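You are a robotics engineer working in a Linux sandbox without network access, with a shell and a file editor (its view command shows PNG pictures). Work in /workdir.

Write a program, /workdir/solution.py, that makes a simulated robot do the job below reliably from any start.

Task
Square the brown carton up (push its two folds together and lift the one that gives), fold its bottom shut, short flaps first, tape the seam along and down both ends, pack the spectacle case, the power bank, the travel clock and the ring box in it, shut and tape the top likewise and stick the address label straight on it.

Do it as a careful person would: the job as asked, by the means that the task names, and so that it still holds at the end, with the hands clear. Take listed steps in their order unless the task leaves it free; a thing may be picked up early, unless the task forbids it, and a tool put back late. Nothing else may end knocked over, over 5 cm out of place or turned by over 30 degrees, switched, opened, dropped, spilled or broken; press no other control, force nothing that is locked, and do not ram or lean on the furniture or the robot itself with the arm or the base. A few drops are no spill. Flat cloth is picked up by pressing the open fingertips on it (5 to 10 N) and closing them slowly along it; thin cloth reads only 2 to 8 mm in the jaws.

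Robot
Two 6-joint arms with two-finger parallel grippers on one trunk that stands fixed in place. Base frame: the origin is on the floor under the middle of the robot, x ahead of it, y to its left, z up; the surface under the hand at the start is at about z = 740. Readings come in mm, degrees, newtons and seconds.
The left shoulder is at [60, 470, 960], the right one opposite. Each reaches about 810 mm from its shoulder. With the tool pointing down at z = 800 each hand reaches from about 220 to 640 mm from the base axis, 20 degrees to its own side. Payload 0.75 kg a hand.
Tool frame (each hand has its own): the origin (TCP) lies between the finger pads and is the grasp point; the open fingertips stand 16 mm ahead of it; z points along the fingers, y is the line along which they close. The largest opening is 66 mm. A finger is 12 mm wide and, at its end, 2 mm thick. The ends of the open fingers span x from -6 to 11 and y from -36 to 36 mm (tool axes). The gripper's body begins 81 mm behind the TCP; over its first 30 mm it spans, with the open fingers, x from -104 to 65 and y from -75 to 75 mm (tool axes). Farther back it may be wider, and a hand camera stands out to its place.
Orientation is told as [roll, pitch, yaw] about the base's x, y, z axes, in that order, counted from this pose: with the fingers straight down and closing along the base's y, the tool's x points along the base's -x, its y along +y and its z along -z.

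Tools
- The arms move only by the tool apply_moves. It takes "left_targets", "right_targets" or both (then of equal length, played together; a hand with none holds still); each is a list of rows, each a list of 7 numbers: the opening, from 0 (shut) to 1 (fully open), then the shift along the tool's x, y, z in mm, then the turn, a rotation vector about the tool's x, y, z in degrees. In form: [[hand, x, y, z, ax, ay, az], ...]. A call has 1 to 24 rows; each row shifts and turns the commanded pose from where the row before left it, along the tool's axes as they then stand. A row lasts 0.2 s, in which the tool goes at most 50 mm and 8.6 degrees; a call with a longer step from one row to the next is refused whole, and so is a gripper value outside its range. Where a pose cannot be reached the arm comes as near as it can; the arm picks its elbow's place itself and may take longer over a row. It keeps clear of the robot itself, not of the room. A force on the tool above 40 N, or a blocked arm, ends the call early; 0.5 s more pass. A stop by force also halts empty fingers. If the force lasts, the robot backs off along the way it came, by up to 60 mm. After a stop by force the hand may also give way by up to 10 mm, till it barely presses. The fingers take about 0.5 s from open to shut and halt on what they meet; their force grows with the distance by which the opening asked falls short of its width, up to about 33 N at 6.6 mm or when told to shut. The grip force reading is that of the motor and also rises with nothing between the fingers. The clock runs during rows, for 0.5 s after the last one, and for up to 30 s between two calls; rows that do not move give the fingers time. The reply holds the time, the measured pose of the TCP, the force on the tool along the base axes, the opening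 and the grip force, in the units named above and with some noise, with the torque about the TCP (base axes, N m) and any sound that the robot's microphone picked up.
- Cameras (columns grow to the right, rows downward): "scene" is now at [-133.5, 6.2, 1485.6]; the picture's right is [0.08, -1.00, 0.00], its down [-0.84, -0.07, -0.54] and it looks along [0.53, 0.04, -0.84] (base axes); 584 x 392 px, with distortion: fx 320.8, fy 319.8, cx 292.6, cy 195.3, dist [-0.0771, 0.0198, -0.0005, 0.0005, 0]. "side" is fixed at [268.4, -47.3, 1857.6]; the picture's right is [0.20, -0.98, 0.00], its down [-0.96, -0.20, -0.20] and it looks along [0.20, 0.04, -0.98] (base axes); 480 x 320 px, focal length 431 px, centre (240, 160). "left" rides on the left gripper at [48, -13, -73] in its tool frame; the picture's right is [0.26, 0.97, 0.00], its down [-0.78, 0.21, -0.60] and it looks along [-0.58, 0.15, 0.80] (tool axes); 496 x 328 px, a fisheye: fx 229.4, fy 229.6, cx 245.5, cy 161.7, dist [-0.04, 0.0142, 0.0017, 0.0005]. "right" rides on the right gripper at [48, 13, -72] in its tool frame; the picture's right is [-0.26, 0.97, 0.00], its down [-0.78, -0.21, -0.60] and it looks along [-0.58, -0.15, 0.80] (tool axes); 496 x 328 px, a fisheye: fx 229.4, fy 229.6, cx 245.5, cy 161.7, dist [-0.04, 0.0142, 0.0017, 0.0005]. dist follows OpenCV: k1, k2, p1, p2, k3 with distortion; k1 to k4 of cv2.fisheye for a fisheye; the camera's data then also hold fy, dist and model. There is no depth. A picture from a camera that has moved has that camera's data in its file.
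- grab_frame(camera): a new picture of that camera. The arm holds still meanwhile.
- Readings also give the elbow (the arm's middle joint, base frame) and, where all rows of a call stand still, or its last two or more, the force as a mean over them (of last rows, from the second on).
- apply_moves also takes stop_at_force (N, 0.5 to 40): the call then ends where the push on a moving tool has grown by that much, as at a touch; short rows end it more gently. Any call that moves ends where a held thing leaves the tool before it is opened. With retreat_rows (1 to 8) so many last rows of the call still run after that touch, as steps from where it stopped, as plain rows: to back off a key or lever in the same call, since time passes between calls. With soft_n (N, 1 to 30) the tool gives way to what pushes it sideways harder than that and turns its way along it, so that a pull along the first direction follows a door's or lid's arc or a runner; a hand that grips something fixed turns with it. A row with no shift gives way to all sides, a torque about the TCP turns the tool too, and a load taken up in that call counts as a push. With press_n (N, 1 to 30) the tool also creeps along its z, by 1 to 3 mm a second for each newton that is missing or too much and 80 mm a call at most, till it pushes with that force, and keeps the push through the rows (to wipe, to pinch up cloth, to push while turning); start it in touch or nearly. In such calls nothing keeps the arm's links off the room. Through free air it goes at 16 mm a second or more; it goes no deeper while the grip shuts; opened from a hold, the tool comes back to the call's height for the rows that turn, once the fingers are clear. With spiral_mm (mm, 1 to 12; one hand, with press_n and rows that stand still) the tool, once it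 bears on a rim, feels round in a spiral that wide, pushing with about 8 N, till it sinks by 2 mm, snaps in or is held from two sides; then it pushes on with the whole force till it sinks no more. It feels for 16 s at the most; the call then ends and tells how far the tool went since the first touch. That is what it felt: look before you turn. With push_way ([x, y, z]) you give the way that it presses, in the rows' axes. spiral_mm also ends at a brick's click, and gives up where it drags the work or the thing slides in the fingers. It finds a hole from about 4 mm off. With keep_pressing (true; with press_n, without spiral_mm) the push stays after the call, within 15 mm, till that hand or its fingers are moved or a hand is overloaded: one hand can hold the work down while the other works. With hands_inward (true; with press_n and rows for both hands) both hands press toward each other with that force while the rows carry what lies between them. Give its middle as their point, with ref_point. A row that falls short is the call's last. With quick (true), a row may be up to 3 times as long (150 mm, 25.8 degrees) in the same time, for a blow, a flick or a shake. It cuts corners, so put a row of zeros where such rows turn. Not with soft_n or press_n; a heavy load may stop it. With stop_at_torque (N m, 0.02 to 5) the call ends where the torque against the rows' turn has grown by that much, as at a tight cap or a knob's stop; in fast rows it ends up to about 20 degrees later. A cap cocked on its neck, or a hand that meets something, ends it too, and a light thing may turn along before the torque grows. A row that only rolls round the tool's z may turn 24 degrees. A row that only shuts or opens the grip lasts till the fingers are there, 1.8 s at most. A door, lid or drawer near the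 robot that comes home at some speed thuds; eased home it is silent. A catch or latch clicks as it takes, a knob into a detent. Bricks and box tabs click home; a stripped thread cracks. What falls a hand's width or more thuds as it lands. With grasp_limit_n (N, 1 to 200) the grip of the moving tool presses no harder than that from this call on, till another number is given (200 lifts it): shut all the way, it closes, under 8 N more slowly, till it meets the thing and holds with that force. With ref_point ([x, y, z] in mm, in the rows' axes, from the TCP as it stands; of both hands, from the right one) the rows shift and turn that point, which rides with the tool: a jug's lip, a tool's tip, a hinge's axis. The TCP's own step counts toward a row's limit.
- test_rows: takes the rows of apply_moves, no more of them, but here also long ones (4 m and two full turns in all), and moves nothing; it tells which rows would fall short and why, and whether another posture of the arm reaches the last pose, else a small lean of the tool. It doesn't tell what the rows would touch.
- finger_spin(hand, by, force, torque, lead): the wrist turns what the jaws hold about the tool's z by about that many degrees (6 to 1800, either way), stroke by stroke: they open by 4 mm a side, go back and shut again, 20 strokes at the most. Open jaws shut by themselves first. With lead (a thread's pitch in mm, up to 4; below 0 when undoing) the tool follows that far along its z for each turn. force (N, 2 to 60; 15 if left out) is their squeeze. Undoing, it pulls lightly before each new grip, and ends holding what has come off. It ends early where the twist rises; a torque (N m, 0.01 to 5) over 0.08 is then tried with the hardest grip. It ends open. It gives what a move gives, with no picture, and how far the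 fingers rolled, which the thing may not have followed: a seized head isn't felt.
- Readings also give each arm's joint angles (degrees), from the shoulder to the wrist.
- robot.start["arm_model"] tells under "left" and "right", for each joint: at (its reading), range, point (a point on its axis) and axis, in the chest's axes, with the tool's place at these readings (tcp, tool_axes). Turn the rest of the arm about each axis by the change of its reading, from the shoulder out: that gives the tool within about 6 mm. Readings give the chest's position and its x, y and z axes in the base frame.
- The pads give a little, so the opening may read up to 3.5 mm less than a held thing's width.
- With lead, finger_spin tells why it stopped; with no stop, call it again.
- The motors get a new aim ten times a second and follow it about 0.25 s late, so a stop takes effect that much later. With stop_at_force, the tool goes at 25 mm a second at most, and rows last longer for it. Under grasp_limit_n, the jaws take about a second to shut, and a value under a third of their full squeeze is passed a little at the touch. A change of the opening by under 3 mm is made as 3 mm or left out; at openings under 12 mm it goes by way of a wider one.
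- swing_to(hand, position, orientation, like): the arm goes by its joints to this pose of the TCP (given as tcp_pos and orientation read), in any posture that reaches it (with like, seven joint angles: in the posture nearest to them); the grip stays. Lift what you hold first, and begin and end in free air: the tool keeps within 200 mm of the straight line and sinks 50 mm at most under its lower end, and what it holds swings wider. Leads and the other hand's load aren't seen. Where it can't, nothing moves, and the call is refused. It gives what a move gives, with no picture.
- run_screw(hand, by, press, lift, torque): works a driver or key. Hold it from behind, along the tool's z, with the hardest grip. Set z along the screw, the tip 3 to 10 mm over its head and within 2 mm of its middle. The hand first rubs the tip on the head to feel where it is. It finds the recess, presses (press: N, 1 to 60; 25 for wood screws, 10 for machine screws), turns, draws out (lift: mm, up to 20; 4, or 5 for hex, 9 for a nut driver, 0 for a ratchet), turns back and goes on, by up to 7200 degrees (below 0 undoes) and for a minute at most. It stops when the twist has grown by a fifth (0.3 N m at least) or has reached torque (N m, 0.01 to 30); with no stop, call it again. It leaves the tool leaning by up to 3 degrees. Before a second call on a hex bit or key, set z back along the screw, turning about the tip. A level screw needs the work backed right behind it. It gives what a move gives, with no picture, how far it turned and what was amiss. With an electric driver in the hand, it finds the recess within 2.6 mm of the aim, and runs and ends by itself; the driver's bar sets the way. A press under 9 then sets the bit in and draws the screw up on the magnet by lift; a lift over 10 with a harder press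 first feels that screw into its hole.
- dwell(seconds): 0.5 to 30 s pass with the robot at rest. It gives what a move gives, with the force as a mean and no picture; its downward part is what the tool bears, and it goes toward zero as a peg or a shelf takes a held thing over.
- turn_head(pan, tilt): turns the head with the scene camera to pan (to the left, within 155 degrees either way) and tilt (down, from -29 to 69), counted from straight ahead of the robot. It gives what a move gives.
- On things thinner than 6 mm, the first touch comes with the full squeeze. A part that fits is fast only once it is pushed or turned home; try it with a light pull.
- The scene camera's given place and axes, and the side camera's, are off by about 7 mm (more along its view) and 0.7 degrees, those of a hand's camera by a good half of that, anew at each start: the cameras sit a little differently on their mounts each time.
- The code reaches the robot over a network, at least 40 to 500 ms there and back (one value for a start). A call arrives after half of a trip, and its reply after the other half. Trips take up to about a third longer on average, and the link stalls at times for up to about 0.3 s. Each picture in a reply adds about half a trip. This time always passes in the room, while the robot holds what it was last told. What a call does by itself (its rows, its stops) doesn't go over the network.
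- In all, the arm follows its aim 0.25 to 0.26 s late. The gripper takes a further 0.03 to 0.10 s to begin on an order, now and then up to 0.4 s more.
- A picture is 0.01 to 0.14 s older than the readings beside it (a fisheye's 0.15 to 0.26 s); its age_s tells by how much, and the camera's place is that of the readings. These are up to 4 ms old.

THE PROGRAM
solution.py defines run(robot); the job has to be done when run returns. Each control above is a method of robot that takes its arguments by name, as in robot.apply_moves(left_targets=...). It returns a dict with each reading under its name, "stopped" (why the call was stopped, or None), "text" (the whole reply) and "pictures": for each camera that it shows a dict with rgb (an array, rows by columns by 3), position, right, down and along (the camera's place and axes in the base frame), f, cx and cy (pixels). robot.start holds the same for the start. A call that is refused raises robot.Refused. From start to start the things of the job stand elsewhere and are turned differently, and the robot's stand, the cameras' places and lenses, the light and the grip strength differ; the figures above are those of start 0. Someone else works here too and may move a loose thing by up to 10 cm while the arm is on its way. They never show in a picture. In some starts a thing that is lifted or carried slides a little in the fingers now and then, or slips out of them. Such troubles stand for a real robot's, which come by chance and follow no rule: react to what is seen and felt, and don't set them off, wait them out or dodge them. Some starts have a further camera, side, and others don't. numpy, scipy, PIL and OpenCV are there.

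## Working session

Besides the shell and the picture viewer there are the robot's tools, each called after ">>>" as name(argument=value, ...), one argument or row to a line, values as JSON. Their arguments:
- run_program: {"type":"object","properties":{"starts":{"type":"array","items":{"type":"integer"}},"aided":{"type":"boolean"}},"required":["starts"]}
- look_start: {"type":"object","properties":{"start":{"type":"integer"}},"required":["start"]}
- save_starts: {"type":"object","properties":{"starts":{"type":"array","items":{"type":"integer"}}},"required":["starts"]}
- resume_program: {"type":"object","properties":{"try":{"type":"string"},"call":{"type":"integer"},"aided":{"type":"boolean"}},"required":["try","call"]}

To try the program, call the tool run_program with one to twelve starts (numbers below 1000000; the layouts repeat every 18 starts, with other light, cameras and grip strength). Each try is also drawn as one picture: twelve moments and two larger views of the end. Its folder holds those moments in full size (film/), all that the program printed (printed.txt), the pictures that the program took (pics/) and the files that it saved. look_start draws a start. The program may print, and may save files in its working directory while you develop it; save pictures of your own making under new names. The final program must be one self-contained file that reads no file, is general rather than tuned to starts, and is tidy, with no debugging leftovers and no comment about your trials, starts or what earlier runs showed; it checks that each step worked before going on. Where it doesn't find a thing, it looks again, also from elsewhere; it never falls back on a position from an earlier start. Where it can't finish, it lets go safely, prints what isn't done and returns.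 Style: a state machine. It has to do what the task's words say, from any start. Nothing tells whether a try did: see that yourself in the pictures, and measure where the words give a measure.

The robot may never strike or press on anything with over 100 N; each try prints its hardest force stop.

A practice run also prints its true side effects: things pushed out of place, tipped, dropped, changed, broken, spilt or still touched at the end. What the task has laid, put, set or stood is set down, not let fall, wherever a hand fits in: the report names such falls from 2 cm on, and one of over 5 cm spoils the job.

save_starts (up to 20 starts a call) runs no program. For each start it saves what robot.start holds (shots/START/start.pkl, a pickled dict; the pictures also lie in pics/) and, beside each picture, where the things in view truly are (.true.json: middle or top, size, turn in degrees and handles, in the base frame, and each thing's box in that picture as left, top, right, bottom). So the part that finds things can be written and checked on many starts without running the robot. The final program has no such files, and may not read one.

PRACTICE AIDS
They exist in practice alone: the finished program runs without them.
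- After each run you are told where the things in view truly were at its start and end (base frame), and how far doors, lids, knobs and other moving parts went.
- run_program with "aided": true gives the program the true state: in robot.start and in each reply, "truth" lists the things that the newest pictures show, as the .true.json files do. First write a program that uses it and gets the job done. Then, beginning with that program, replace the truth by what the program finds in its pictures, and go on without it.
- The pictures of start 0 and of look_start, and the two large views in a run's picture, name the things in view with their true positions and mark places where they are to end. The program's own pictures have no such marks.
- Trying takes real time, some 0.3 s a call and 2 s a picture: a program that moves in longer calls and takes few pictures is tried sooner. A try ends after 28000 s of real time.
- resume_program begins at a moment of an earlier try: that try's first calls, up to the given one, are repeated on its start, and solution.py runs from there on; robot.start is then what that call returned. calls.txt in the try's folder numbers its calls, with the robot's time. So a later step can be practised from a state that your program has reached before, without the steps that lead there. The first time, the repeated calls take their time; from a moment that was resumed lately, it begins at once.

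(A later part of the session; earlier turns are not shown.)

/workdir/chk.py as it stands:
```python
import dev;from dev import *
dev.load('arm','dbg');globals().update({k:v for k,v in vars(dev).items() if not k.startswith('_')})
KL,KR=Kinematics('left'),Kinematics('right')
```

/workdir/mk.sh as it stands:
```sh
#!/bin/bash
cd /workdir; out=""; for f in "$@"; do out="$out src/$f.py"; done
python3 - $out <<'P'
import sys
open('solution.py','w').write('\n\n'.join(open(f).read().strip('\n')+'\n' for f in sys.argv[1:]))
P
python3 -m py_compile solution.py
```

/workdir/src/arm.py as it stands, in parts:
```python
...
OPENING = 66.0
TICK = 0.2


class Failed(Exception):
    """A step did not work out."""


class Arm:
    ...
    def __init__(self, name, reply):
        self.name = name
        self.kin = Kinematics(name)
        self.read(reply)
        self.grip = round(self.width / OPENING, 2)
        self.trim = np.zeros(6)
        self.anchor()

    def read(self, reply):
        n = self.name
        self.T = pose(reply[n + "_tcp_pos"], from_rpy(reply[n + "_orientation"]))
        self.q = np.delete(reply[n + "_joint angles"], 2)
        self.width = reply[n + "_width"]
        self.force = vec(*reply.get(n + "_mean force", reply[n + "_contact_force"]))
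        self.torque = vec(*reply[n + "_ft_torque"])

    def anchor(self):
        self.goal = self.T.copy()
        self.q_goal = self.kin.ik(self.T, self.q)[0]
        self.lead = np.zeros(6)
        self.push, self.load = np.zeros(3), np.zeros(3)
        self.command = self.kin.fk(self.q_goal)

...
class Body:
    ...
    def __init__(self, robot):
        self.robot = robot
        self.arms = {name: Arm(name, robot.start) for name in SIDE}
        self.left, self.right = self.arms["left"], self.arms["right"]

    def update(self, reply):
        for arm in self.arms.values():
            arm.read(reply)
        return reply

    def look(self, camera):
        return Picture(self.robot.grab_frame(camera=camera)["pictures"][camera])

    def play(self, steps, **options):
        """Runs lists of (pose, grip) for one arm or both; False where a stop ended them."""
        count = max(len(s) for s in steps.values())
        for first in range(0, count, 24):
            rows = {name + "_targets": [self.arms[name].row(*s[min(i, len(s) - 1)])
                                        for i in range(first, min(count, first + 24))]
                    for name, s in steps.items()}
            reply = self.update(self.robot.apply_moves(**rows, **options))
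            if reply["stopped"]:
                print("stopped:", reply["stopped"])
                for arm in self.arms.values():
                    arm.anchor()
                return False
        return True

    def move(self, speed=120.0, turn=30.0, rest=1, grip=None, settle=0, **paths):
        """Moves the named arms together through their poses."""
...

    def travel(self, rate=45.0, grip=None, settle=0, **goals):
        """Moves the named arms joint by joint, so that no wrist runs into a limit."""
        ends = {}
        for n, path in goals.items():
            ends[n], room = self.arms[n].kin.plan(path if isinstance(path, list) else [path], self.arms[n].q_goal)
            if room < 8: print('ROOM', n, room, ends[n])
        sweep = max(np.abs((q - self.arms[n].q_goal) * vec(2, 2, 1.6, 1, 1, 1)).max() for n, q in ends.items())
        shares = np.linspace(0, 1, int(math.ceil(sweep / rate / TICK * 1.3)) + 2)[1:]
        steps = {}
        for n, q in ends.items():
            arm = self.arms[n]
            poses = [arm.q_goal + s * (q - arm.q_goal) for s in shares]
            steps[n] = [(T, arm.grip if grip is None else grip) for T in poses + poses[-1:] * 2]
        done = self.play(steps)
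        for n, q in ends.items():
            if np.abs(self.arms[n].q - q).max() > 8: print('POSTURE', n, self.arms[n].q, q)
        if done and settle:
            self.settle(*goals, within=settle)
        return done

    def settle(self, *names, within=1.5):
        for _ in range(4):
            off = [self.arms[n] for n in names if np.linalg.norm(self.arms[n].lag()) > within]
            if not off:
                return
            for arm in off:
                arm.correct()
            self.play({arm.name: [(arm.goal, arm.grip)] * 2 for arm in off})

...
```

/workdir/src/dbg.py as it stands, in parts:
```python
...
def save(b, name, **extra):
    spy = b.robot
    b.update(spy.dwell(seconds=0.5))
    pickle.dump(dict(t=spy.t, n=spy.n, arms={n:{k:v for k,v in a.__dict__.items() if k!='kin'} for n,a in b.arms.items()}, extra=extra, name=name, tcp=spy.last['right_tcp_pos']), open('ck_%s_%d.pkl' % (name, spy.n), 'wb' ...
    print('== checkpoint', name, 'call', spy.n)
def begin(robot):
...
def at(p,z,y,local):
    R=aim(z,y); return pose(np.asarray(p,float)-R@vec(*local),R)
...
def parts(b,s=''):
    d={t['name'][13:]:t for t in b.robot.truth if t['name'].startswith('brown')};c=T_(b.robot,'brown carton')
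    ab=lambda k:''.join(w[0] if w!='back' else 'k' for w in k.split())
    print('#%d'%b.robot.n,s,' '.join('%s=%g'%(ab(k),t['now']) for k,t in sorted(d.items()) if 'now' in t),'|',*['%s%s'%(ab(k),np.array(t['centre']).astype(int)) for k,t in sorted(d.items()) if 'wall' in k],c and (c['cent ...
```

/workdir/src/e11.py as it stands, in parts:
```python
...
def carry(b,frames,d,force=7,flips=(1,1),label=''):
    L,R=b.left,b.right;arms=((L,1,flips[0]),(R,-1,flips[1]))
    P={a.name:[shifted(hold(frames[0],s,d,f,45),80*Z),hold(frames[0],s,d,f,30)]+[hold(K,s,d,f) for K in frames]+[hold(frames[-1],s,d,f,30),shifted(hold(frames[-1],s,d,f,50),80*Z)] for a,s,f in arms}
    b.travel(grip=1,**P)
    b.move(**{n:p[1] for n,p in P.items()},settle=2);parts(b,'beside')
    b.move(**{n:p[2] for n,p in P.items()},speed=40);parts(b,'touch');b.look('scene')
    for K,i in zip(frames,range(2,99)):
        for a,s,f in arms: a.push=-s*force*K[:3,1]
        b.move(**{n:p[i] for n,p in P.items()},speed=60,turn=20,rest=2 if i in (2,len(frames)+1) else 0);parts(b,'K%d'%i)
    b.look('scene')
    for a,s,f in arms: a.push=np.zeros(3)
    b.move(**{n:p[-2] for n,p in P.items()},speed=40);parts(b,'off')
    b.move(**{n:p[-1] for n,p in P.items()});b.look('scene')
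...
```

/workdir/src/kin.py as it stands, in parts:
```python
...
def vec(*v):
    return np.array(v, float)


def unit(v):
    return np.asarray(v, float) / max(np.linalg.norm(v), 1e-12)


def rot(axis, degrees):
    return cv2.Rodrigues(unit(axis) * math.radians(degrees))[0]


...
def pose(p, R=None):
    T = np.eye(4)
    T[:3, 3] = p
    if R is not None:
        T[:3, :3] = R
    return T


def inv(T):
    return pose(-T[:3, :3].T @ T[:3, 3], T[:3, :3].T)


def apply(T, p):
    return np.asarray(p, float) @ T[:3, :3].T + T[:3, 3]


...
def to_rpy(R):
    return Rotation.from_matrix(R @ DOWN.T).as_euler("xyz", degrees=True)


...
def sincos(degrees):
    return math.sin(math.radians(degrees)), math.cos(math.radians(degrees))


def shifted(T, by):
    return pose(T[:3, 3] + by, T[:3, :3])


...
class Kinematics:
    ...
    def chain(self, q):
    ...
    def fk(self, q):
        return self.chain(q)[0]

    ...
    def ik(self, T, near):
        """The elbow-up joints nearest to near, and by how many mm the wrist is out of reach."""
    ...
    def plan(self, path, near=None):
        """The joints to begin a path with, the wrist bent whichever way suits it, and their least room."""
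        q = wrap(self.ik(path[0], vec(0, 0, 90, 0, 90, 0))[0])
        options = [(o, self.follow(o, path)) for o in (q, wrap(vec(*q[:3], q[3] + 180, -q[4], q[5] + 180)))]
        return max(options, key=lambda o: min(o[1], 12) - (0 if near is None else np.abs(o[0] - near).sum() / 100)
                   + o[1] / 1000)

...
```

```bash
cd /workdir; cat > last.sh <<'E'
#!/bin/bash
# crop latest film to the 12 moments
d=$(ls -d runs/* | tail -1); python3 -c "
import cv2
im=cv2.imread('$d/film.png')[:600];cv2.imwrite('v/m.png',(255*(im/255.)**.75).astype('uint8'))"
E
chmod +x last.sh; ./last.sh; head -22 $(ls -d runs/* | tail -1)/printed.txt | cut -c1-260
```

```text
resumed /workdir/runs/029_start10/ck_square_54.pkl
ROOM right 1.600893670956765 [ 12.   14.  131.7 -70.6 -51.  -14.7]
POSTURE left [ 24.5  20.3 113.  -14.7  -4.6 -52.3] [ 29.9  22.3 116.6 -62.2 -40.5 -10.9]
POSTURE right [ 20.7  16.7 109.2 -23.6   1.1  -6. ] [ 12.   14.  131.7 -70.6 -51.  -14.7]
#61 beside ktf=0 kw=93.8 ftf=0.1 ltf=0 lw=86.2 rbf=-0 rtf=-0 rw=86.2 | kw[444 -64 915] lw[450  64 829] rw[ 438 -180  828] ([444.0, -52.0, 742.0], -93.0, 0) | l lag[-69. -92.  49.] F[-6.  3.  4.] | r lag[-68.  -2.   2.] F[ 9.  5. -8.]
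stopped: stopped in row 4 (left hand): the force on the tool passed its limit at 40 N (the readings are from after the stop); the commanded pose is now the measured one
#62 touch ktf=0 kw=94.3 ftf=0.1 ltf=0 lw=85.7 rbf=-0 rtf=-0 rw=85.7 | kw[449 -59 915] lw[450  69 829] rw[ 447 -175  828] ([449.0, -47.0, 742.0], -91.0, 0) | l lag[0. 0. 0.] F[ 1. -1.  2.] | r lag[0. 0. 0.] F[ 7.  2. -3.]
#64 K2 kbf=0 kw=122.1 fbf=0.9 lbf=0.5 ltf=0 lw=58 rbf=1.4 rw=57.9 | kw[ 469 -129  928] lw[443  17 824] rw[ 485 -218  870] ([459.0, -71.0, 766.0], -80.0, 11) | l lag[72. 49. 14.] F[-6.  8.  6.] | r lag[40. 23. 41.] F[-7. -2.  6.]
#65 K3 kbf=0 kw=121.9 fbf=0.9 lbf=0.8 ltf=0 lw=58.1 rbf=1.4 rw=58.1 | kw[476 -90 932] lw[441  53 824] rw[ 499 -178  875] ([463.0, -36.0, 768.0], -76.0, 13) | l lag[69. 53. 19.] F[ 8. -7. -6.] | r lag[36. 20. 54.] F[-2. -2. -9.]
#66 K4 kbf=0 kw=117.1 fbf=0.9 lbf=1.5 ltf=0 lw=62.9 rbf=2.2 rtf=-0 rw=62.9 | kw[474 -86 897] lw[436  70 820] rw[ 494 -167  819] ([456.0, -11.0, 742.0], -76.0, 0) | l lag[74. 43. 26.] F[-8.  7.  3.] | r lag[43. 27. 58.] F[-11.  -1.   2.]
#67 K5 kbf=-1.3 kw=125.6 fbf=0.9 lbf=1.3 ltf=0 lw=54.4 rbf=1.3 rw=54.4 | kw[469 -89 884] lw[428  77 814] rw[ 487 -159  812] ([446.0, 8.0, 742.0], -76.0, 0) | l lag[73. 33. 28.] F[-9.  6.  3.] | r lag[40. 35. 55.] F[-12.  -1.   3.]
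#68 K6 kbf=-1.2 kw=137.4 fbf=0.9 lbf=1 ltf=0 lw=42.6 rbf=1.2 rw=42.6 | kw[448 -85 861] lw[401  92 803] rw[ 464 -142  801] ([417.0, 36.0, 743.0], -75.0, 1) | l lag[71. 28. 27.] F[-7.  5.  3.] | r lag[33. 40. 50.] F[-13.  -2.   4.]
#69 K7 kbf=-1.1 kw=154.5 fbf=0.4 lbf=0.8 ltf=0 lw=25.5 rbf=1.1 rw=25.5 | kw[442 -89 819] lw[399 104 782] rw[ 451 -132  779] ([409.0, 61.0, 742.0], -78.0, 0) | l lag[73. 28. 25.] F[ 3. -2.  4.] | r lag[40. 40. 51.] F[-1.  1.  4.]
#71 off kbf=-1.1 kw=155.2 fbf=0.4 lbf=0.8 ltf=0 lw=24.8 rbf=1.1 rw=24.8 | kw[428 -63 817] lw[407 133 781] rw[ 432 -107  778] ([411.0, 90.0, 742.0], -84.0, 0) | l lag[69. 24. 26.] F[ 8. -8. -6.] | r lag[40. 45. 48.] F[-6.  2.  2.]
== checkpoint stood call 74
ROOM right 3.708654718051605 [  5.6  12.3 120.4 -94.3 -61.3   2.5]
POSTURE left [ 52.6  18.8 126.7 -21.6 -37.6 -34.6] [ 45.2   7.8 127.2 -25.  -24.7 -30.9]
POSTURE right [  3.2  25.8 127.5 -92.6 -65.5  -9.1] [  5.6  12.3 120.4 -94.3 -61.3   2.5]
stopped: stopped in row 5 (right hand): the force on the tool passed its limit at 40 N (the readings are from after the stop); the commanded pose is now the measured one
#76 beside kbf=0.1 kw=163.9 fbf=0.3 lbf=0.5 ltf=0 lw=16.1 rbf=0.7 rw=16.1 | kw[428 -69 793] lw[408 132 769] rw[ 431 -108  765] ([412.0, 93.0, 742.0], -85.0, 0) | l lag[0. 0. 0.] F[ 4. -7. -9.] | r lag[0. 0. 0.] F[ 3.  2. -0.]
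#77 touch kbf=0.4 ktf=0 kw=153.8 fbf=0.3 lbf=0.5 lw=26.2 rbf=0.7 rw=26.2 | kw[427 -59 821] lw[407 138 783] rw[ 431 -103  780] ([411.0, 93.0, 742.0], -84.0, 0) | l lag[52. 41.  2.] F[-1.  2. -7.] | r lag[41. 29. 52.] F[-3. -2. -8.]
#79 K2 kbf=0.4 ktf=0 kw=153.8 fbf=0.3 lbf=0.5 lw=26.2 rbf=0.7 rw=26.2 | kw[427 -59 821] lw[407 138 783] rw[ 431 -103  780] ([411.0, 93.0, 742.0], -84.0, 0) | l lag[55. 45. -2.] F[-1.  2. -6.] | r lag[44. 23. 50.] F[-4. -2. -6.]
```

View /workdir/v/m.png

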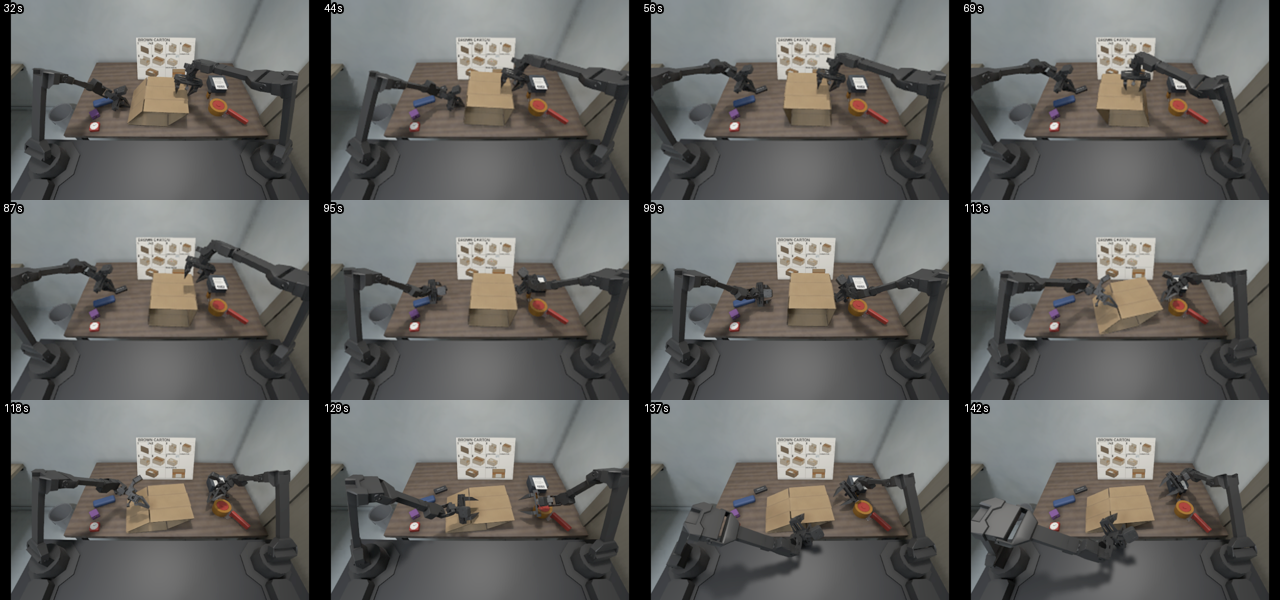

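```bash
cd /workdir; python3 - <<'E'
s=open('src/arm.py').read()
s=s.replace('''        sweep = max(''','''        for n, q in ends.items():
            if q[4] * self.arms[n].q_goal[4] < 0:
                self.swing(n, q)
        sweep = max(''')
s=s.replace('''    def settle(self''','''    def swing(self, name, q):
        arm = self.arms[name]
        T = arm.kin.fk(q)
        reply = self.update(self.robot.swing_to(hand=name, position=T[:3, 3].tolist(), orientation=to_rpy(T[:3, :3]).tolist(),
                                        like=np.insert(q, 2, 0).tolist()))
        print('SWING', name, q, arm.q, T[:3, 3] - arm.T[:3, 3], reply['stopped'], reply['text'][:200].split('\\n')[0])
        arm.anchor(T)

    def settle(self''')
s=s.replace('''    def anchor(self):
        self.goal = self.T.copy()
        self.q_goal = self.kin.ik(self.T, self.q)[0]''','''    def anchor(self, T=None):
        self.goal = (self.T if T is None else T).copy()
        self.q_goal = self.kin.ik(self.goal, self.q)[0]''')
s=s.replace('''                    arm.anchor()
                return False
''','''                    arm.anchor()
                if not options:
                    raise Failed("an arm was stopped")
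                return False
''')
s=s.replace("print('POSTURE', n, self.arms[n].q, q)","raise Failed('POSTURE %s %s %s' % (n, self.arms[n].q, q))")
open('src/arm.py','w').write(s)
E
./mk.sh kin cam arm dbg e11
```

```text
(no output)
```

>>> resume_program(
  try="runs/029_start10",
  call=54,
  aided=true,
)

```text
start 10: the program ran to its end; ended at 145 s after 37 calls; force stops 0; side effects: none; picture: runs/031_start10/film.png
truly, at the start (base frame, mm): brown carton middle [445.0, 45.0, 742.0], turned -90.0 degrees; spectacle case middle [487.0, 369.0, 757.0], turned -67.0 degrees; brown carton inside top [400.0, 45.0, 828.0], turned -90.0 degrees; power bank middle [599.0, 281.0, 751.0], turned -61.0 degrees; travel clock middle [296.0, 381.0, 753.0], turned -83.0 degrees; ring box middle [384.0, 406.0, 757.0], turned -53.0 degrees; address label middle [605.0, -410.0, 815.0], turned -90.0 degrees; brown carton front bottom flap middle [351.0, 45.0, 742.0], turned to 0.0 degrees (shut 90.0, open 0.0); brown carton back bottom flap middle [351.0, -125.0, 752.0], turned to 0.0 degrees (shut 90.0, open 0.0); brown carton left bottom flap middle [355.0, 80.0, 749.0], turned to 0.0 degrees (shut 90.0, open 0.0); brown carton left wall middle [445.0, 80.0, 749.0], turned to 2.0 degrees (shut 90.0, open 0.0); brown carton back wall middle [445.0, -125.0, 752.0], turned to 178.0 degrees (shut 90.0, open 0.0); brown carton front top flap middle [539.0, 45.0, 742.0], turned to 0.0 degrees (shut 90.0, open 0.0); brown carton left top flap middle [535.0, 80.0, 749.0], turned to 0.0 degrees (shut 90.0, open 0.0); brown carton back top flap middle [539.0, -125.0, 752.0], turned to 0.0 degrees (shut 90.0, open 0.0); red tape gun middle [411.0,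 -396.0, 769.0], turned 45.0 degrees
truly, at the end (base frame, mm): spectacle case middle [487.0, 369.0, 757.0], turned -67.0 degrees; brown carton inside top [351.0, 92.0, 828.0], turned -100.0 degrees; power bank middle [599.0, 281.0, 751.0], turned -61.0 degrees; travel clock middle [296.0, 381.0, 753.0], turned -83.0 degrees; ring box middle [384.0, 406.0, 757.0], turned -53.0 degrees; address label middle [605.0, -410.0, 815.0], turned -90.0 degrees; brown carton back bottom flap middle [275.0, -50.0, 818.0], turned to 0.0 degrees (shut 90.0, open 0.0); brown carton back wall middle [368.0, -67.0, 818.0], turned to 154.6 degrees (shut 90.0, open 0.0); brown carton right bottom flap middle [271.0, -94.0, 778.0], turned to -0.0 degrees (shut 90.0, open 0.0); brown carton back top flap middle [460.0, -83.0, 817.0], turned to 1.4 degrees (shut 90.0, open 0.0); brown carton left bottom flap middle [314.0, 144.0, 782.0], turned to 0.0 degrees (shut 90.0, open 0.0); brown carton right top flap middle [448.0, -126.0, 778.0], turned to -0.4 degrees (shut 90.0, open 0.0); brown carton front bottom flap middle [303.0, 101.0, 742.0], turned to 0.9 degrees (shut 90.0, open 0.0); brown carton right wall middle [360.0, -110.0, 778.0], turned to 25.4 degrees (shut 90.0, open 0.0); brown carton left wall middle [403.0, 128.0, 782.0], turned to 25.4 degrees (shut 90.0, open 0.0); red tape gun middle [411.0, -396.0, 769.0], turned 45.0 degrees
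truly, parts that move: brown carton front bottom flap turns from 90 (shut) to 0 (open) degrees: 0 at the start, 0 to 1 on the way, 0.9 at the end; brown carton back bottom flap turns from 90 (shut) to 0 (open) degrees: 0 at the start, 0 to 0 on the way, 0 at the end; brown carton left bottom flap turns from 90 (shut) to 0 (open) degrees: 0 at the start, 0 to 0 on the way, 0 at the end; brown carton left wall turns from 90 (shut) to 0 (open) degrees: 2 at the start, 2 to 84.4 on the way, 25.4 at the end; brown carton back wall turns from 90 (shut) to 0 (open) degrees: 178 at the start, 95.6 to 178 on the way, 154.6 at the end; brown carton front top flap turns from 90 (shut) to 0 (open) degrees: 0 at the start, 0 to 0.1 on the way, 0.1 at the end; brown carton left top flap turns from 90 (shut) to 0 (open) degrees: 0 at the start, 0 to 0 on the way, -0 at the end; brown carton back top flap turns from 90 (shut) to 0 (open) degrees: 0 at the start, 0 to 1.9 on the way, 1.4 at the end
7. -7. -2.] F[-13.  -2.   1.]
#69 K6 kbf=0 ktf=1.4 kw=154.6 fbf=0.9 ftf=0.1 lbf=0 ltf=-0 lw=25.4 rtf=-0.4 rw=25.4 | kw[368 -67 818] lw[403 128 782] rw[ 360 -110  778] None | l lag[ 3.  6. -2.] F[-10.   6.   2.] | r lag[ 6. -8. -1.] F[-16.  -2.   2.]
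#70 K7 kbf=0 ktf=1.4 kw=154.6 fbf=0.9 ftf=0.1 lbf=0 ltf=-0 lw=25.4 rtf=-0.4 rw=25.4 | kw[368 -67 818] lw[403 128 782] rw[ 360 -110  778] None | l lag[ 2.  6. -2.] F[ 2. -2.  3.] | r lag[ 7. -8. -1.] F[2. 1. 4.]
#72 off ktf=1.4 kw=154.6 fbf=0.9 ftf=0.1 lbf=0 ltf=-0 lw=25.4 rtf=-0.4 rw=25.4 | kw[368 -67 818] lw[403 128 782] rw[ 360 -110  778] None | l lag[-1.  0.  2.] F[10. -7. -7.] | r lag[3. 1. 1.] F[-8. -0.  2.]
== checkpoint stood call 75
ROOM right 3.708654718051605 [  5.6  12.3 120.4 -94.3 -61.3   2.5]
#79 beside ktf=1.4 kw=154.6 fbf=0.9 ftf=0.1 lbf=0 ltf=-0 lw=25.4 rtf=-0.4 rw=25.4 | kw[368 -67 818] lw[403 128 782] rw[ 360 -110  778] None | l lag[-0.  1.  0.] F[ 0. -2.  1.] | r lag[ 0. -1.  1.] F[-8.  0.  5.]
#80 touch kbf=0 ktf=1.4 kw=154.6 fbf=0.9 ftf=0.1 lbf=0 ltf=-0 lw=25.4 rtf=-0.4 rw=25.4 | kw[368 -67 818] lw[403 128 782] rw[ 360 -110  778] None | l lag[-1. -0. -2.] F[-5.  8.  4.] | r lag[ 0. -1.  2.] F[-9. -3.  5.]
#82 K2 kbf=0 ktf=1.4 kw=154.6 fbf=0.9 ftf=0.1 lbf=0 ltf=-0 lw=25.4 rtf=-0.4 rw=25.4 | kw[368 -67 818] lw[403 128 782] rw[ 360 -110  778] None | l lag[ 3.  6. -4.] F[-6.  7.  3.] | r lag[ 5. -9.  1.] F[-9. -2.  4.]
#83 K3 kbf=0 ktf=1.4 kw=154.6 fbf=0.9 ftf=0.1 lbf=0 ltf=-0 lw=25.4 rtf=-0.4 rw=25.4 | kw[368 -67 818] lw[403 128 782] rw[ 360 -110  778] None | l lag[ 4.  7. -7.] F[ 2. -2. -7.] | r lag[  7. -10.   3.] F[-2. -0. -8.]
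#84 K4 kbf=0 ktf=1.4 kw=154.6 fbf=0.9 lbf=0 ltf=-0 lw=25.4 rbf=-0 rtf=-0.4 rw=25.4 | kw[368 -67 818] lw[403 128 782] rw[ 360 -110  778] None | l lag[-1.  3. -5.] F[-2.  9.  3.] | r lag[ 10. -10.   3.] F[-12.  -1.   3.]
#85 K5 kbf=0 ktf=1.4 kw=154.6 fbf=0.9 lbf=0 lw=25.4 rbf=-0 rtf=-0.4 rw=25.4 | kw[368 -67 818] lw[403 128 782] rw[ 360 -110  778] None | l lag[-6.  0. -3.] F[-1. 11.  2.] | r lag[10. -9.  4.] F[-18.  -4.   4.]
#86 K6 kbf=0 ktf=1.4 kw=154.6 fbf=0.9 lbf=0 lw=25.4 rbf=-0 rtf=-0.4 rw=25.4 | kw[368 -67 818] lw[403 128 782] rw[ 360 -110  778] None | l lag[-5.  2. -5.] F[-0.  0.  3.] | r lag[ 10. -10.   3.] F[-2. -1.  3.]
#88 off kbf=0 ktf=1.4 kw=154.6 fbf=0.9 lbf=0 lw=25.4 rbf=-0 rtf=-0.4 rw=25.4 | kw[368 -67 818] lw[403 128 782] rw[ 360 -110  778] None | l lag[-0.  1.  0.] F[  2. -11.  -7.] | r lag[ 2. -0.  6.] F[-20.  -2.   3.]
== checkpoint yawed call 91
```

```bash
cd /workdir; ./last.sh; head -14 $(ls -d runs/* | tail -1)/printed.txt | cut -c1-260
```

```text
resumed /workdir/runs/029_start10/ck_square_54.pkl
ROOM right 1.600893670956765 [ 12.   14.  131.7 -70.6 -51.  -14.7]
SWING left [ 29.9  22.3 116.6 -62.2 -40.5 -10.9] [ 29.7  22.5 116.4 -62.8 -39.8 -10.5] [-2.  -1.9  3.1] None t: 91.6
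SWING right [ 12.   14.  131.7 -70.6 -51.  -14.7] [ 12.1  15.5 131.4 -70.3 -50.6 -14.8] [-1.  -0.4  9.8] None t: 95.0
#62 beside ktf=1.4 kw=161.7 ftf=0.1 lbf=0 ltf=-0 lw=18.3 rtf=-0.4 rw=18.3 | kw[369 -99 799] lw[407  99 772] rw[ 362 -138  769] ([399.0, 60.0, 742.0], -101.0, 0) | l lag[0. 0. 0.] F[-1.  0. -6.] | r lag[ 0.  0. -0.] F[ 8.  3. -9.]
#63 touch ktf=1.4 kw=161.2 fbf=0.9 ftf=0.1 lbf=0 ltf=-0 lw=18.8 rtf=-0.4 rw=18.8 | kw[368 -79 800] lw[401 119 773] rw[ 362 -119  769] ([394.0, 80.0, 742.0], -99.0, 0) | l lag[-3. -1. -1.] F[-6.  8.  5.] | r lag[ 0.  1. -2.] F[-8. -5.  6.]
#65 K2 ktf=1.4 kw=160.9 fbf=0.9 ftf=0.1 lbf=0 ltf=-0 lw=19.1 rtf=-0.4 rw=19.1 | kw[367 -74 801] lw[401 124 773] rw[ 360 -114  770] None | l lag[ 5.  8. -1.] F[-3.  4.  3.] | r lag[ 5. -6. -3.] F[-7. -3.  7.]
#66 K3 kbf=0 ktf=1.4 kw=154.6 fbf=0.9 ftf=0.1 lbf=0 ltf=-0 lw=25.4 rtf=-0.4 rw=25.4 | kw[368 -67 818] lw[403 128 782] rw[ 360 -110  778] None | l lag[ 7.  8. -3.] F[ 9. -6. -5.] | r lag[ 9. -6. -2.] F[-1.  0. -8.]
#67 K4 kbf=0 ktf=1.4 kw=154.6 fbf=0.9 ftf=0.1 lbf=0 ltf=-0 lw=25.4 rtf=-0.4 rw=25.4 | kw[368 -67 818] lw[403 128 782] rw[ 360 -110  778] None | l lag[ 5.  6. -3.] F[-9.  6.  1.] | r lag[ 8. -7. -1.] F[-11.  -2.   1.]
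#68 K5 kbf=0 ktf=1.4 kw=154.6 fbf=0.9 ftf=0.1 lbf=0 ltf=-0 lw=25.4 rtf=-0.4 rw=25.4 | kw[368 -67 818] lw[403 128 782] rw[ 360 -110  778] None | l lag[ 4.  6. -2.] F[-9.  7.  2.] | r lag[ 7. -7. -2.] F[-13.  -2.   1.]
#69 K6 kbf=0 ktf=1.4 kw=154.6 fbf=0.9 ftf=0.1 lbf=0 ltf=-0 lw=25.4 rtf=-0.4 rw=25.4 | kw[368 -67 818] lw[403 128 782] rw[ 360 -110  778] None | l lag[ 3.  6. -2.] F[-10.   6.   2.] | r lag[ 6. -8. -1.] F[-16.  -2.   2.]
#70 K7 kbf=0 ktf=1.4 kw=154.6 fbf=0.9 ftf=0.1 lbf=0 ltf=-0 lw=25.4 rtf=-0.4 rw=25.4 | kw[368 -67 818] lw[403 128 782] rw[ 360 -110  778] None | l lag[ 2.  6. -2.] F[ 2. -2.  3.] | r lag[ 7. -8. -1.] F[2. 1. 4.]
#72 off ktf=1.4 kw=154.6 fbf=0.9 ftf=0.1 lbf=0 ltf=-0 lw=25.4 rtf=-0.4 rw=25.4 | kw[368 -67 818] lw[403 128 782] rw[ 360 -110  778] None | l lag[-1.  0.  2.] F[10. -7. -7.] | r lag[3. 1. 1.] F[-8. -0.  2.]
== checkpoint stood call 75
```

View /workdir/v/m.png

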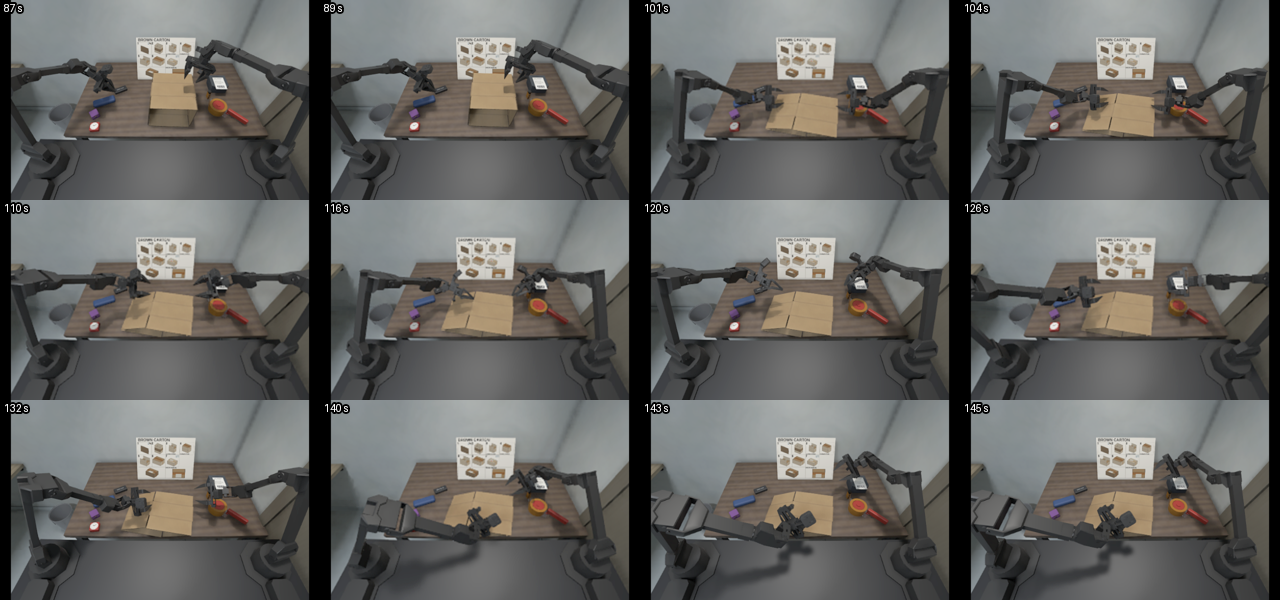

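```bash
cd /workdir; python3 - <<'E'
s=open('src/arm.py').read()
i=s.index('    def travel(self');j=s.index('    def settle(self')
s=s[:i]+'''    def travel(self, rate=50.0, grip=None, settle=0, **paths):
        """Takes the named arms to where their paths begin, in postures that suit the whole paths."""
        ends, direct = {}, True
        for n, path in paths.items():
            arm = self.arms[n]
            ends[n], room = arm.kin.plan(path if isinstance(path, list) else [path], arm.q_goal)
            if room < 5: print('ROOM', n, room, ends[n])
            gaps = [self.clearance(arm, arm.kin.fk(q)) for q in np.linspace(arm.q_goal, ends[n], 16)]
            direct &= ends[n][4] * arm.q_goal[4] > 0 and min(gaps) >= min(30, gaps[0], gaps[-1]) - 3
        if not direct:
            self.joints({n: np.r_[PARK, self.arms[n].q_goal[3:]] for n in ends}, rate, grip)
            for n, q in ends.items():
                if q[4] * self.arms[n].q_goal[4] < 0:
                    self.swing(n, np.r_[PARK, q[3:]])
            self.joints({n: np.r_[PARK, q[3:]] for n, q in ends.items()}, rate, grip)
        self.joints(ends, rate, grip)
        if settle:
            self.settle(*paths, within=settle)

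    def clearance(self, arm, T):
        """The least distance from a hand at this pose to the things it has to keep off."""
        points = apply(T, np.vstack([HAND_POINTS, arm.cargo]))
        gaps = [np.linalg.norm(np.maximum(np.abs(apply(inv(F), points)) - half, 0), axis=1).min()
                for F, half in self.obstacles.values()]
        return min(gaps + [points[:, 2].min() - 740])

    def joints(self, ends, rate=50.0, grip=None):
        sweep = max(np.abs((q - self.arms[n].q_goal) * vec(2, 2, 1.6, 1, 1, 1)).max() for n, q in ends.items())
        turn = max(np.abs(q - self.arms[n].q_goal).sum() for n, q in ends.items())
        if sweep < 1:
            return
        shares = np.linspace(0, 1, int(math.ceil(max(sweep * 1.3, turn * 0.9) / rate / TICK)) + 2)[1:]
        steps = {}
        for n, q in ends.items():
            arm = self.arms[n]
            stages = [arm.q_goal + s * (q - arm.q_goal) for s in shares]
            steps[n] = [(s, arm.grip if grip is None else grip) for s in stages + stages[-1:] * 2]
        self.play(steps)
        for n, q in ends.items():
            if np.abs(self.arms[n].q - q).max() > 6:
                print('POSTURE', n, self.arms[n].q, q)
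                self.swing(n, q)

    def swing(self, name, q):
        arm = self.arms[name]
        T = arm.kin.fk(q)
        reply = self.update(self.robot.swing_to(hand=name, position=T[:3, 3].tolist(),
                                                orientation=to_rpy(T[:3, :3]).tolist(),
                                                like=np.insert(q, 2, 0).tolist()))
        if reply["stopped"] or np.abs(arm.q - q).max() > 6:
            for each in self.arms.values():
                each.anchor()
            raise Failed("the %s arm did not reach its posture" % name)
        arm.anchor(T)

'''+s[j:]
s=s.replace('''TICK = 0.2
''','''TICK = 0.2
PARK = vec(5, -8, 92)
HAND_POINTS = np.array([(x, y * side, z) for side in (-1, 1) for x, y, z in (
    (0, 35, 16), (-28, 55, -50), (26, 55, -50), (-25, 75, -81), (25, 75, -81), (-25, 75, -105), (25, 75, -105),
    (65, 25, -73), (65, 25, -95), (-104, 25, -95), (-104, 25, -145), (-28, 28, -200), (28, 28, -200))], float)
''')
s=s.replace('''        self.trim = np.zeros(6)
''','''        self.trim = np.zeros(6)
        self.cargo = np.zeros((0, 3))
''')
s=s.replace('''        self.left, self.right = self.arms["left"], self.arms["right"]
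''','''        self.left, self.right = self.arms["left"], self.arms["right"]
        self.obstacles = {"deck": (pose((0, 0, 800)), vec(180, 700, 33))}
''')
open('src/arm.py','w').write(s)
s=open('src/e11.py').read()
s=s.replace("    b.travel(grip=1,**P)","    b.obstacles['carton']=(frames[0],vec(136,120,85));b.travel(grip=1,**P)")
s=s.replace("parts(b,'K%d'%i)","parts(b,'K%d'%i) if i in (2,3,len(frames)+1) else 0")
open('src/e11.py','w').write(s)
s=open('src/dbg.py').read()
s=s.replace("""if 'now' in t),'|',*['%s%s'%(ab(k),np.array(t['centre']).astype(int)) for k,t in sorted(d.items()) if 'wall' in k],""","""if 'now' in t and abs(t['now'])>2),'|',*['%s%s'%(ab(k),np.array(t['centre']).astype(int)) for k,t in sorted(d.items()) if k in('left wall','right wall')],""")
open('src/dbg.py','w').write(s)
E
python3 -c "
from chk import *
print(KR.chain(np.r_[PARK,0,0,0])[1][3])"
./mk.sh kin cam arm dbg e11
```

```text
[ 374.4 -442.5 1296.7]
```

>>> resume_program(
  try="runs/029_start10",
  call=54,
  aided=true,
)

```text
start 10: the program ran to its end; ended at 156 s after 40 calls; force stops 0; side effects: none; picture: runs/032_start10/film.png
truly, at the start (base frame, mm): brown carton middle [445.0, 45.0, 742.0], turned -90.0 degrees; spectacle case middle [487.0, 369.0, 757.0], turned -67.0 degrees; brown carton inside top [400.0, 45.0, 828.0], turned -90.0 degrees; power bank middle [599.0, 281.0, 751.0], turned -61.0 degrees; travel clock middle [296.0, 381.0, 753.0], turned -83.0 degrees; ring box middle [384.0, 406.0, 757.0], turned -53.0 degrees; address label middle [605.0, -410.0, 815.0], turned -90.0 degrees; brown carton front bottom flap middle [351.0, 45.0, 742.0], turned to 0.0 degrees (shut 90.0, open 0.0); brown carton back bottom flap middle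 [351.0, -125.0, 752.0], turned to 0.0 degrees (shut 90.0, open 0.0); brown carton left bottom flap middle [355.0, 80.0, 749.0], turned to 0.0 degrees (shut 90.0, open 0.0); brown carton left wall middle [445.0, 80.0, 749.0], turned to 2.0 degrees (shut 90.0, open 0.0); brown carton back wall middle [445.0, -125.0, 752.0], turned to 178.0 degrees (shut 90.0, open 0.0); brown carton front top flap middle [539.0, 45.0, 742.0], turned to 0.0 degrees (shut 90.0, open 0.0); brown carton left top flap middle [535.0, 80.0, 749.0], turned to 0.0 degrees (shut 90.0, open 0.0); brown carton back top flap middle [539.0, -125.0, 752.0], turned to 0.0 degrees (shut 90.0, open 0.0); red tape gun middle [411.0, -396.0, 769.0], turned 45.0 degrees
truly, at the end (base frame, mm): brown carton middle [406.0, 39.0, 742.0], turned -94.0 degrees; spectacle case middle [487.0, 369.0, 757.0], turned -67.0 degrees; brown carton inside top [361.0, 42.0, 828.0], turned -94.0 degrees; power bank middle [599.0, 281.0, 751.0], turned -61.0 degrees; travel clock middle [296.0, 381.0, 753.0], turned -83.0 degrees; ring box middle [384.0, 406.0, 757.0], turned -53.0 degrees; address label middle [605.0, -410.0, 815.0], turned -90.0 degrees; brown carton back bottom flap middle [304.0, -89.0, 849.0], turned to 1.7 degrees (shut 90.0, open 0.0); brown carton back top flap middle [491.0, -100.0, 849.0], turned to 1.6 degrees (shut 90.0, open 0.0); brown carton left bottom flap middle [319.0, 99.0, 797.0], turned to 0.0 degrees (shut 90.0, open 0.0); brown carton right top flap middle [484.0, -154.0, 794.0], turned to -0.1 degrees (shut 90.0, open 0.0); brown carton back wall middle [397.0, -95.0, 850.0], turned to 142.1 degrees (shut 90.0, open 0.0); brown carton front bottom flap middle [312.0, 45.0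, 742.0], turned to 0.9 degrees (shut 90.0, open 0.0); brown carton left wall middle [409.0, 93.0, 797.0], turned to 37.9 degrees (shut 90.0, open 0.0); brown carton right wall middle [394.0, -149.0, 794.0], turned to 37.9 degrees (shut 90.0, open 0.0); brown carton right bottom flap middle [304.0, -143.0, 794.0], turned to -0.1 degrees (shut 90.0, open 0.0)
truly, parts that move: brown carton front bottom flap turns from 90 (shut) to 0 (open) degrees: 0 at the start, 0 to 1 on the way, 0.9 at the end; brown carton back bottom flap turns from 90 (shut) to 0 (open) degrees: 0 at the start, 0 to 1.7 on the way, 1.7 at the end; brown carton left bottom flap turns from 90 (shut) to 0 (open) degrees: 0 at the start, 0 to 0 on the way, 0 at the end; brown carton left wall turns from 90 (shut) to 0 (open) degrees: 2 at the start, 2 to 90.9 on the way, 37.9 at the end; brown carton back wall turns from 90 (shut) to 0 (open) degrees: 178 at the start, 89.1 to 178 on the way, 142.1 at the end; brown carton front top flap turns from 90 (shut) to 0 (open) degrees: 0 at the start, 0 to 0.1 on the way, 0.1 at the end; brown carton left top flap turns from 90 (shut) to 0 (open) degrees: 0 at the start, 0 to 0 on the way, 0 at the end; brown carton back top flap turns from 90 (shut) to 0 (open) degrees: 0 at the start, 0 to 2.5 on the way, 1.6 at the end
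resumed /workdir/runs/029_start10/ck_square_54.pkl
ROOM right 1.600893670956765 [ 12.   14.  131.7 -70.6 -51.  -14.7]
#63 beside kw=95.6 lw=84.4 rw=84.4 | lw[450  58 828] rw[ 441 -185  828] ([446.0, -55.0, 742.0], -92.0, 0) | l lag[-0. -0.  1.] F[-2.  1. -7.] | r lag[ 1. -0. -1.] F[-1.  0. -8.]
#64 touch kw=93.8 lw=86.2 rw=86.2 | lw[450  62 829] rw[ 442 -181  828] ([446.0, -54.0, 742.0], -92.0, 0) | l lag[-1. -2.  1.] F[-7.  6.  5.] | r lag[ 0.  0. -1.] F[-8. -5.  6.]
#66 K2 kw=90.2 lw=89.8 rw=89.8 | lw[451  65 829] rw[ 437 -178  829] ([444.0, -56.0, 742.0], -93.0, 0) | l lag[2. 1. 2.] F[-4.  9.  3.] | r lag[ 2. -4. -1.] F[-3. -8.  4.]
#67 K3 kw=89.1 lw=90.9 rw=90.9 | lw[451  61 829] rw[ 435 -183  829] ([443.0, -62.0, 742.0], -94.0, 0) | l lag[1. 1. 1.] F[10. -0. -7.] | r lag[ 6. -3.  1.] F[-3. -6. -9.]
#71 K7 kw=146 lw=34 rw=34 | lw[410  44 793] rw[ 421 -198  790] ([412.0, -6.0, 742.0], -87.0, 0) | l lag[3. 3. 1.] F[ 2. -1.  3.] | r lag[ 5. -7. -0.] F[ 4. -1.  4.]
#73 off kw=145.3 lw=34.7 rw=34.7 | lw[410  45 794] rw[ 420 -197  791] ([412.0, -6.0, 742.0], -87.0, 0) | l lag[ 2. -1.  5.] F[ 9. -7. -6.] | r lag[ 2. -0.  1.] F[-7. -0.  3.]
== checkpoint stood call 76
ROOM right 3.708654718051605 [  5.6  12.3 120.4 -94.3 -61.3   2.5]
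#82 beside kw=143.8 lw=36.2 rw=36.2 | lw[409  56 795] rw[ 420 -186  792] ([411.0, 3.0, 742.0], -87.0, 0) | l lag[-1.  1. -0.] F[-4.  8.  4.] | r lag[1. 1. 0.] F[ 2. -2.  5.]
#83 touch kw=144.4 lw=35.6 rw=35.6 | lw[409  81 795] rw[ 416 -161  792] ([411.0, 29.0, 742.0], -88.0, 0) | l lag[-1.  1. -1.] F[-5.  8.  3.] | r lag[2. 0. 2.] F[-9. -4.  5.]
#85 K2 kw=144.4 lw=35.6 rw=35.6 | lw[410  82 795] rw[ 416 -160  792] ([411.0, 30.0, 742.0], -89.0, 0) | l lag[ 2.  7. -3.] F[-5.  8.  3.] | r lag[ 7. -8.  1.] F[-5. -3.  3.]
#86 K3 kw=140 lw=40 rw=40 | lw[410  86 800] rw[ 415 -156  797] ([411.0, 30.0, 742.0], -89.0, 0) | l lag[ 4.  8. -5.] F[-0.  2. -8.] | r lag[ 9. -9. -0.] F[ 0. -2. -8.]
#89 K6 kw=147.4 lw=32.6 rw=32.6 | lw[412  85 791] rw[ 410 -157  788] ([412.0, 35.0, 742.0], -91.0, 0) | l lag[-4.  0. -4.] F[-1.  6.  4.] | r lag[ 11. -10.   3.] F[-4. -2.  4.]
#91 off kw=148.3 lw=31.7 rw=31.7 | lw[408  88 791] rw[ 393 -154  787] None | l lag[-0. -0. -0.] F[  2. -12.  -5.] | r lag[ 1. -0.  2.] F[-20.  -2.   4.]
== checkpoint yawed call 94
```

```bash
cd /workdir; ./last.sh
```

```text
(no output)
```

View /workdir/v/m.png

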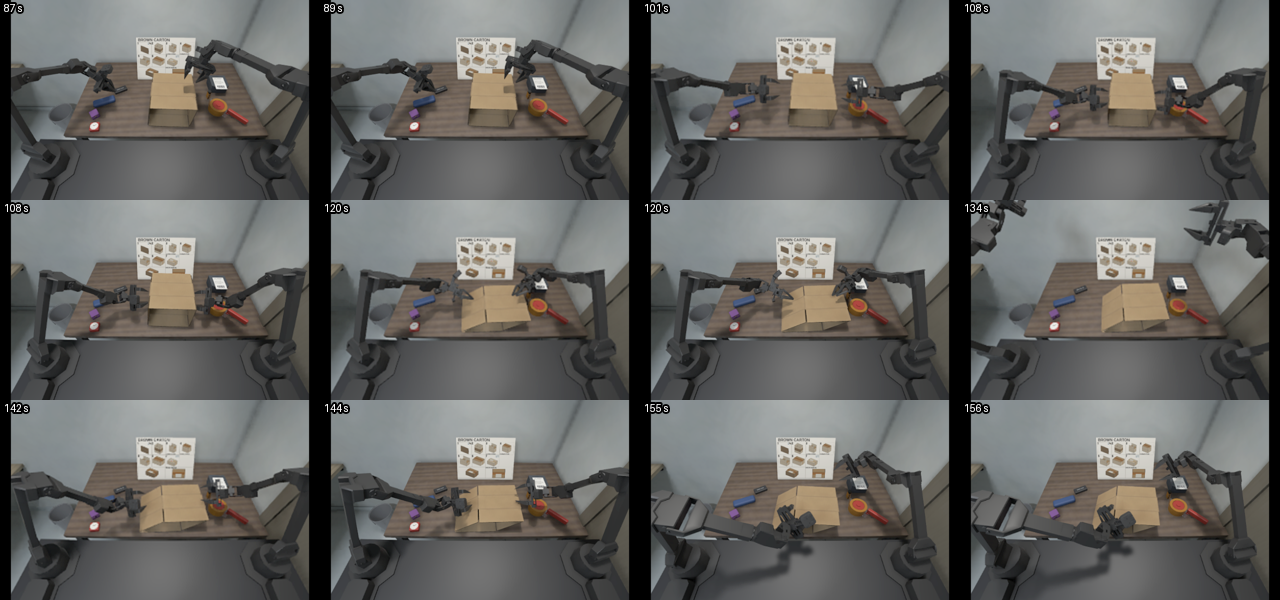

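```bash
cd /workdir; cat > src/e12.py <<'E'
def hold(K,s,d,f=1,gap=0,t=32):
    st,ct=sincos(t);z=-s*Y*ct+d*st;y=np.cross(z,d)*f
    return K@at((0,(120+gap)*s,0),z,y,(0,0,16))
def run(robot):
    b,ck,ex=begin(robot);L,R=b.left,b.right
    b.look('scene');d=unit(vec(1,0,-1))
    K=pose((446,-63,828),rot(Z,-2));K2=pose((420,-80,874),rot(Z,10)@rot(Y,90))
    arms=((L,1),(R,-1))
    b.obstacles['carton']=(K,vec(136,120,85))
    b.travel(grip=1,**{a.name:[shifted(hold(K,s,d,1,45),80*Z),hold(K,s,d),hold(K2,s,d)] for a,s in arms})
    b.move(**{a.name:hold(K,s,d,1,30) for a,s in arms},settle=2)
    b.move(**{a.name:hold(K,s,d,1,0) for a,s in arms},speed=40)
    save(b,'touch')
    for f in (8,12,16,20):
        for a,s in arms: a.push=-s*f*K[:3,1]
        b.move(**{a.name:hold(K,s,d) for a,s in arms},rest=4);parts(b,'sq%d'%f)
        b.look('left');b.look('right')
        for h in (10,25):
            b.move(**{a.name:shifted(hold(K,s,d),h*Z) for a,s in arms},speed=30,rest=2);parts(b,'up%d'%h)
        b.move(**{a.name:hold(K,s,d) for a,s in arms},speed=30)
E
./mk.sh kin cam arm dbg e12
```

```text
(no output)
```

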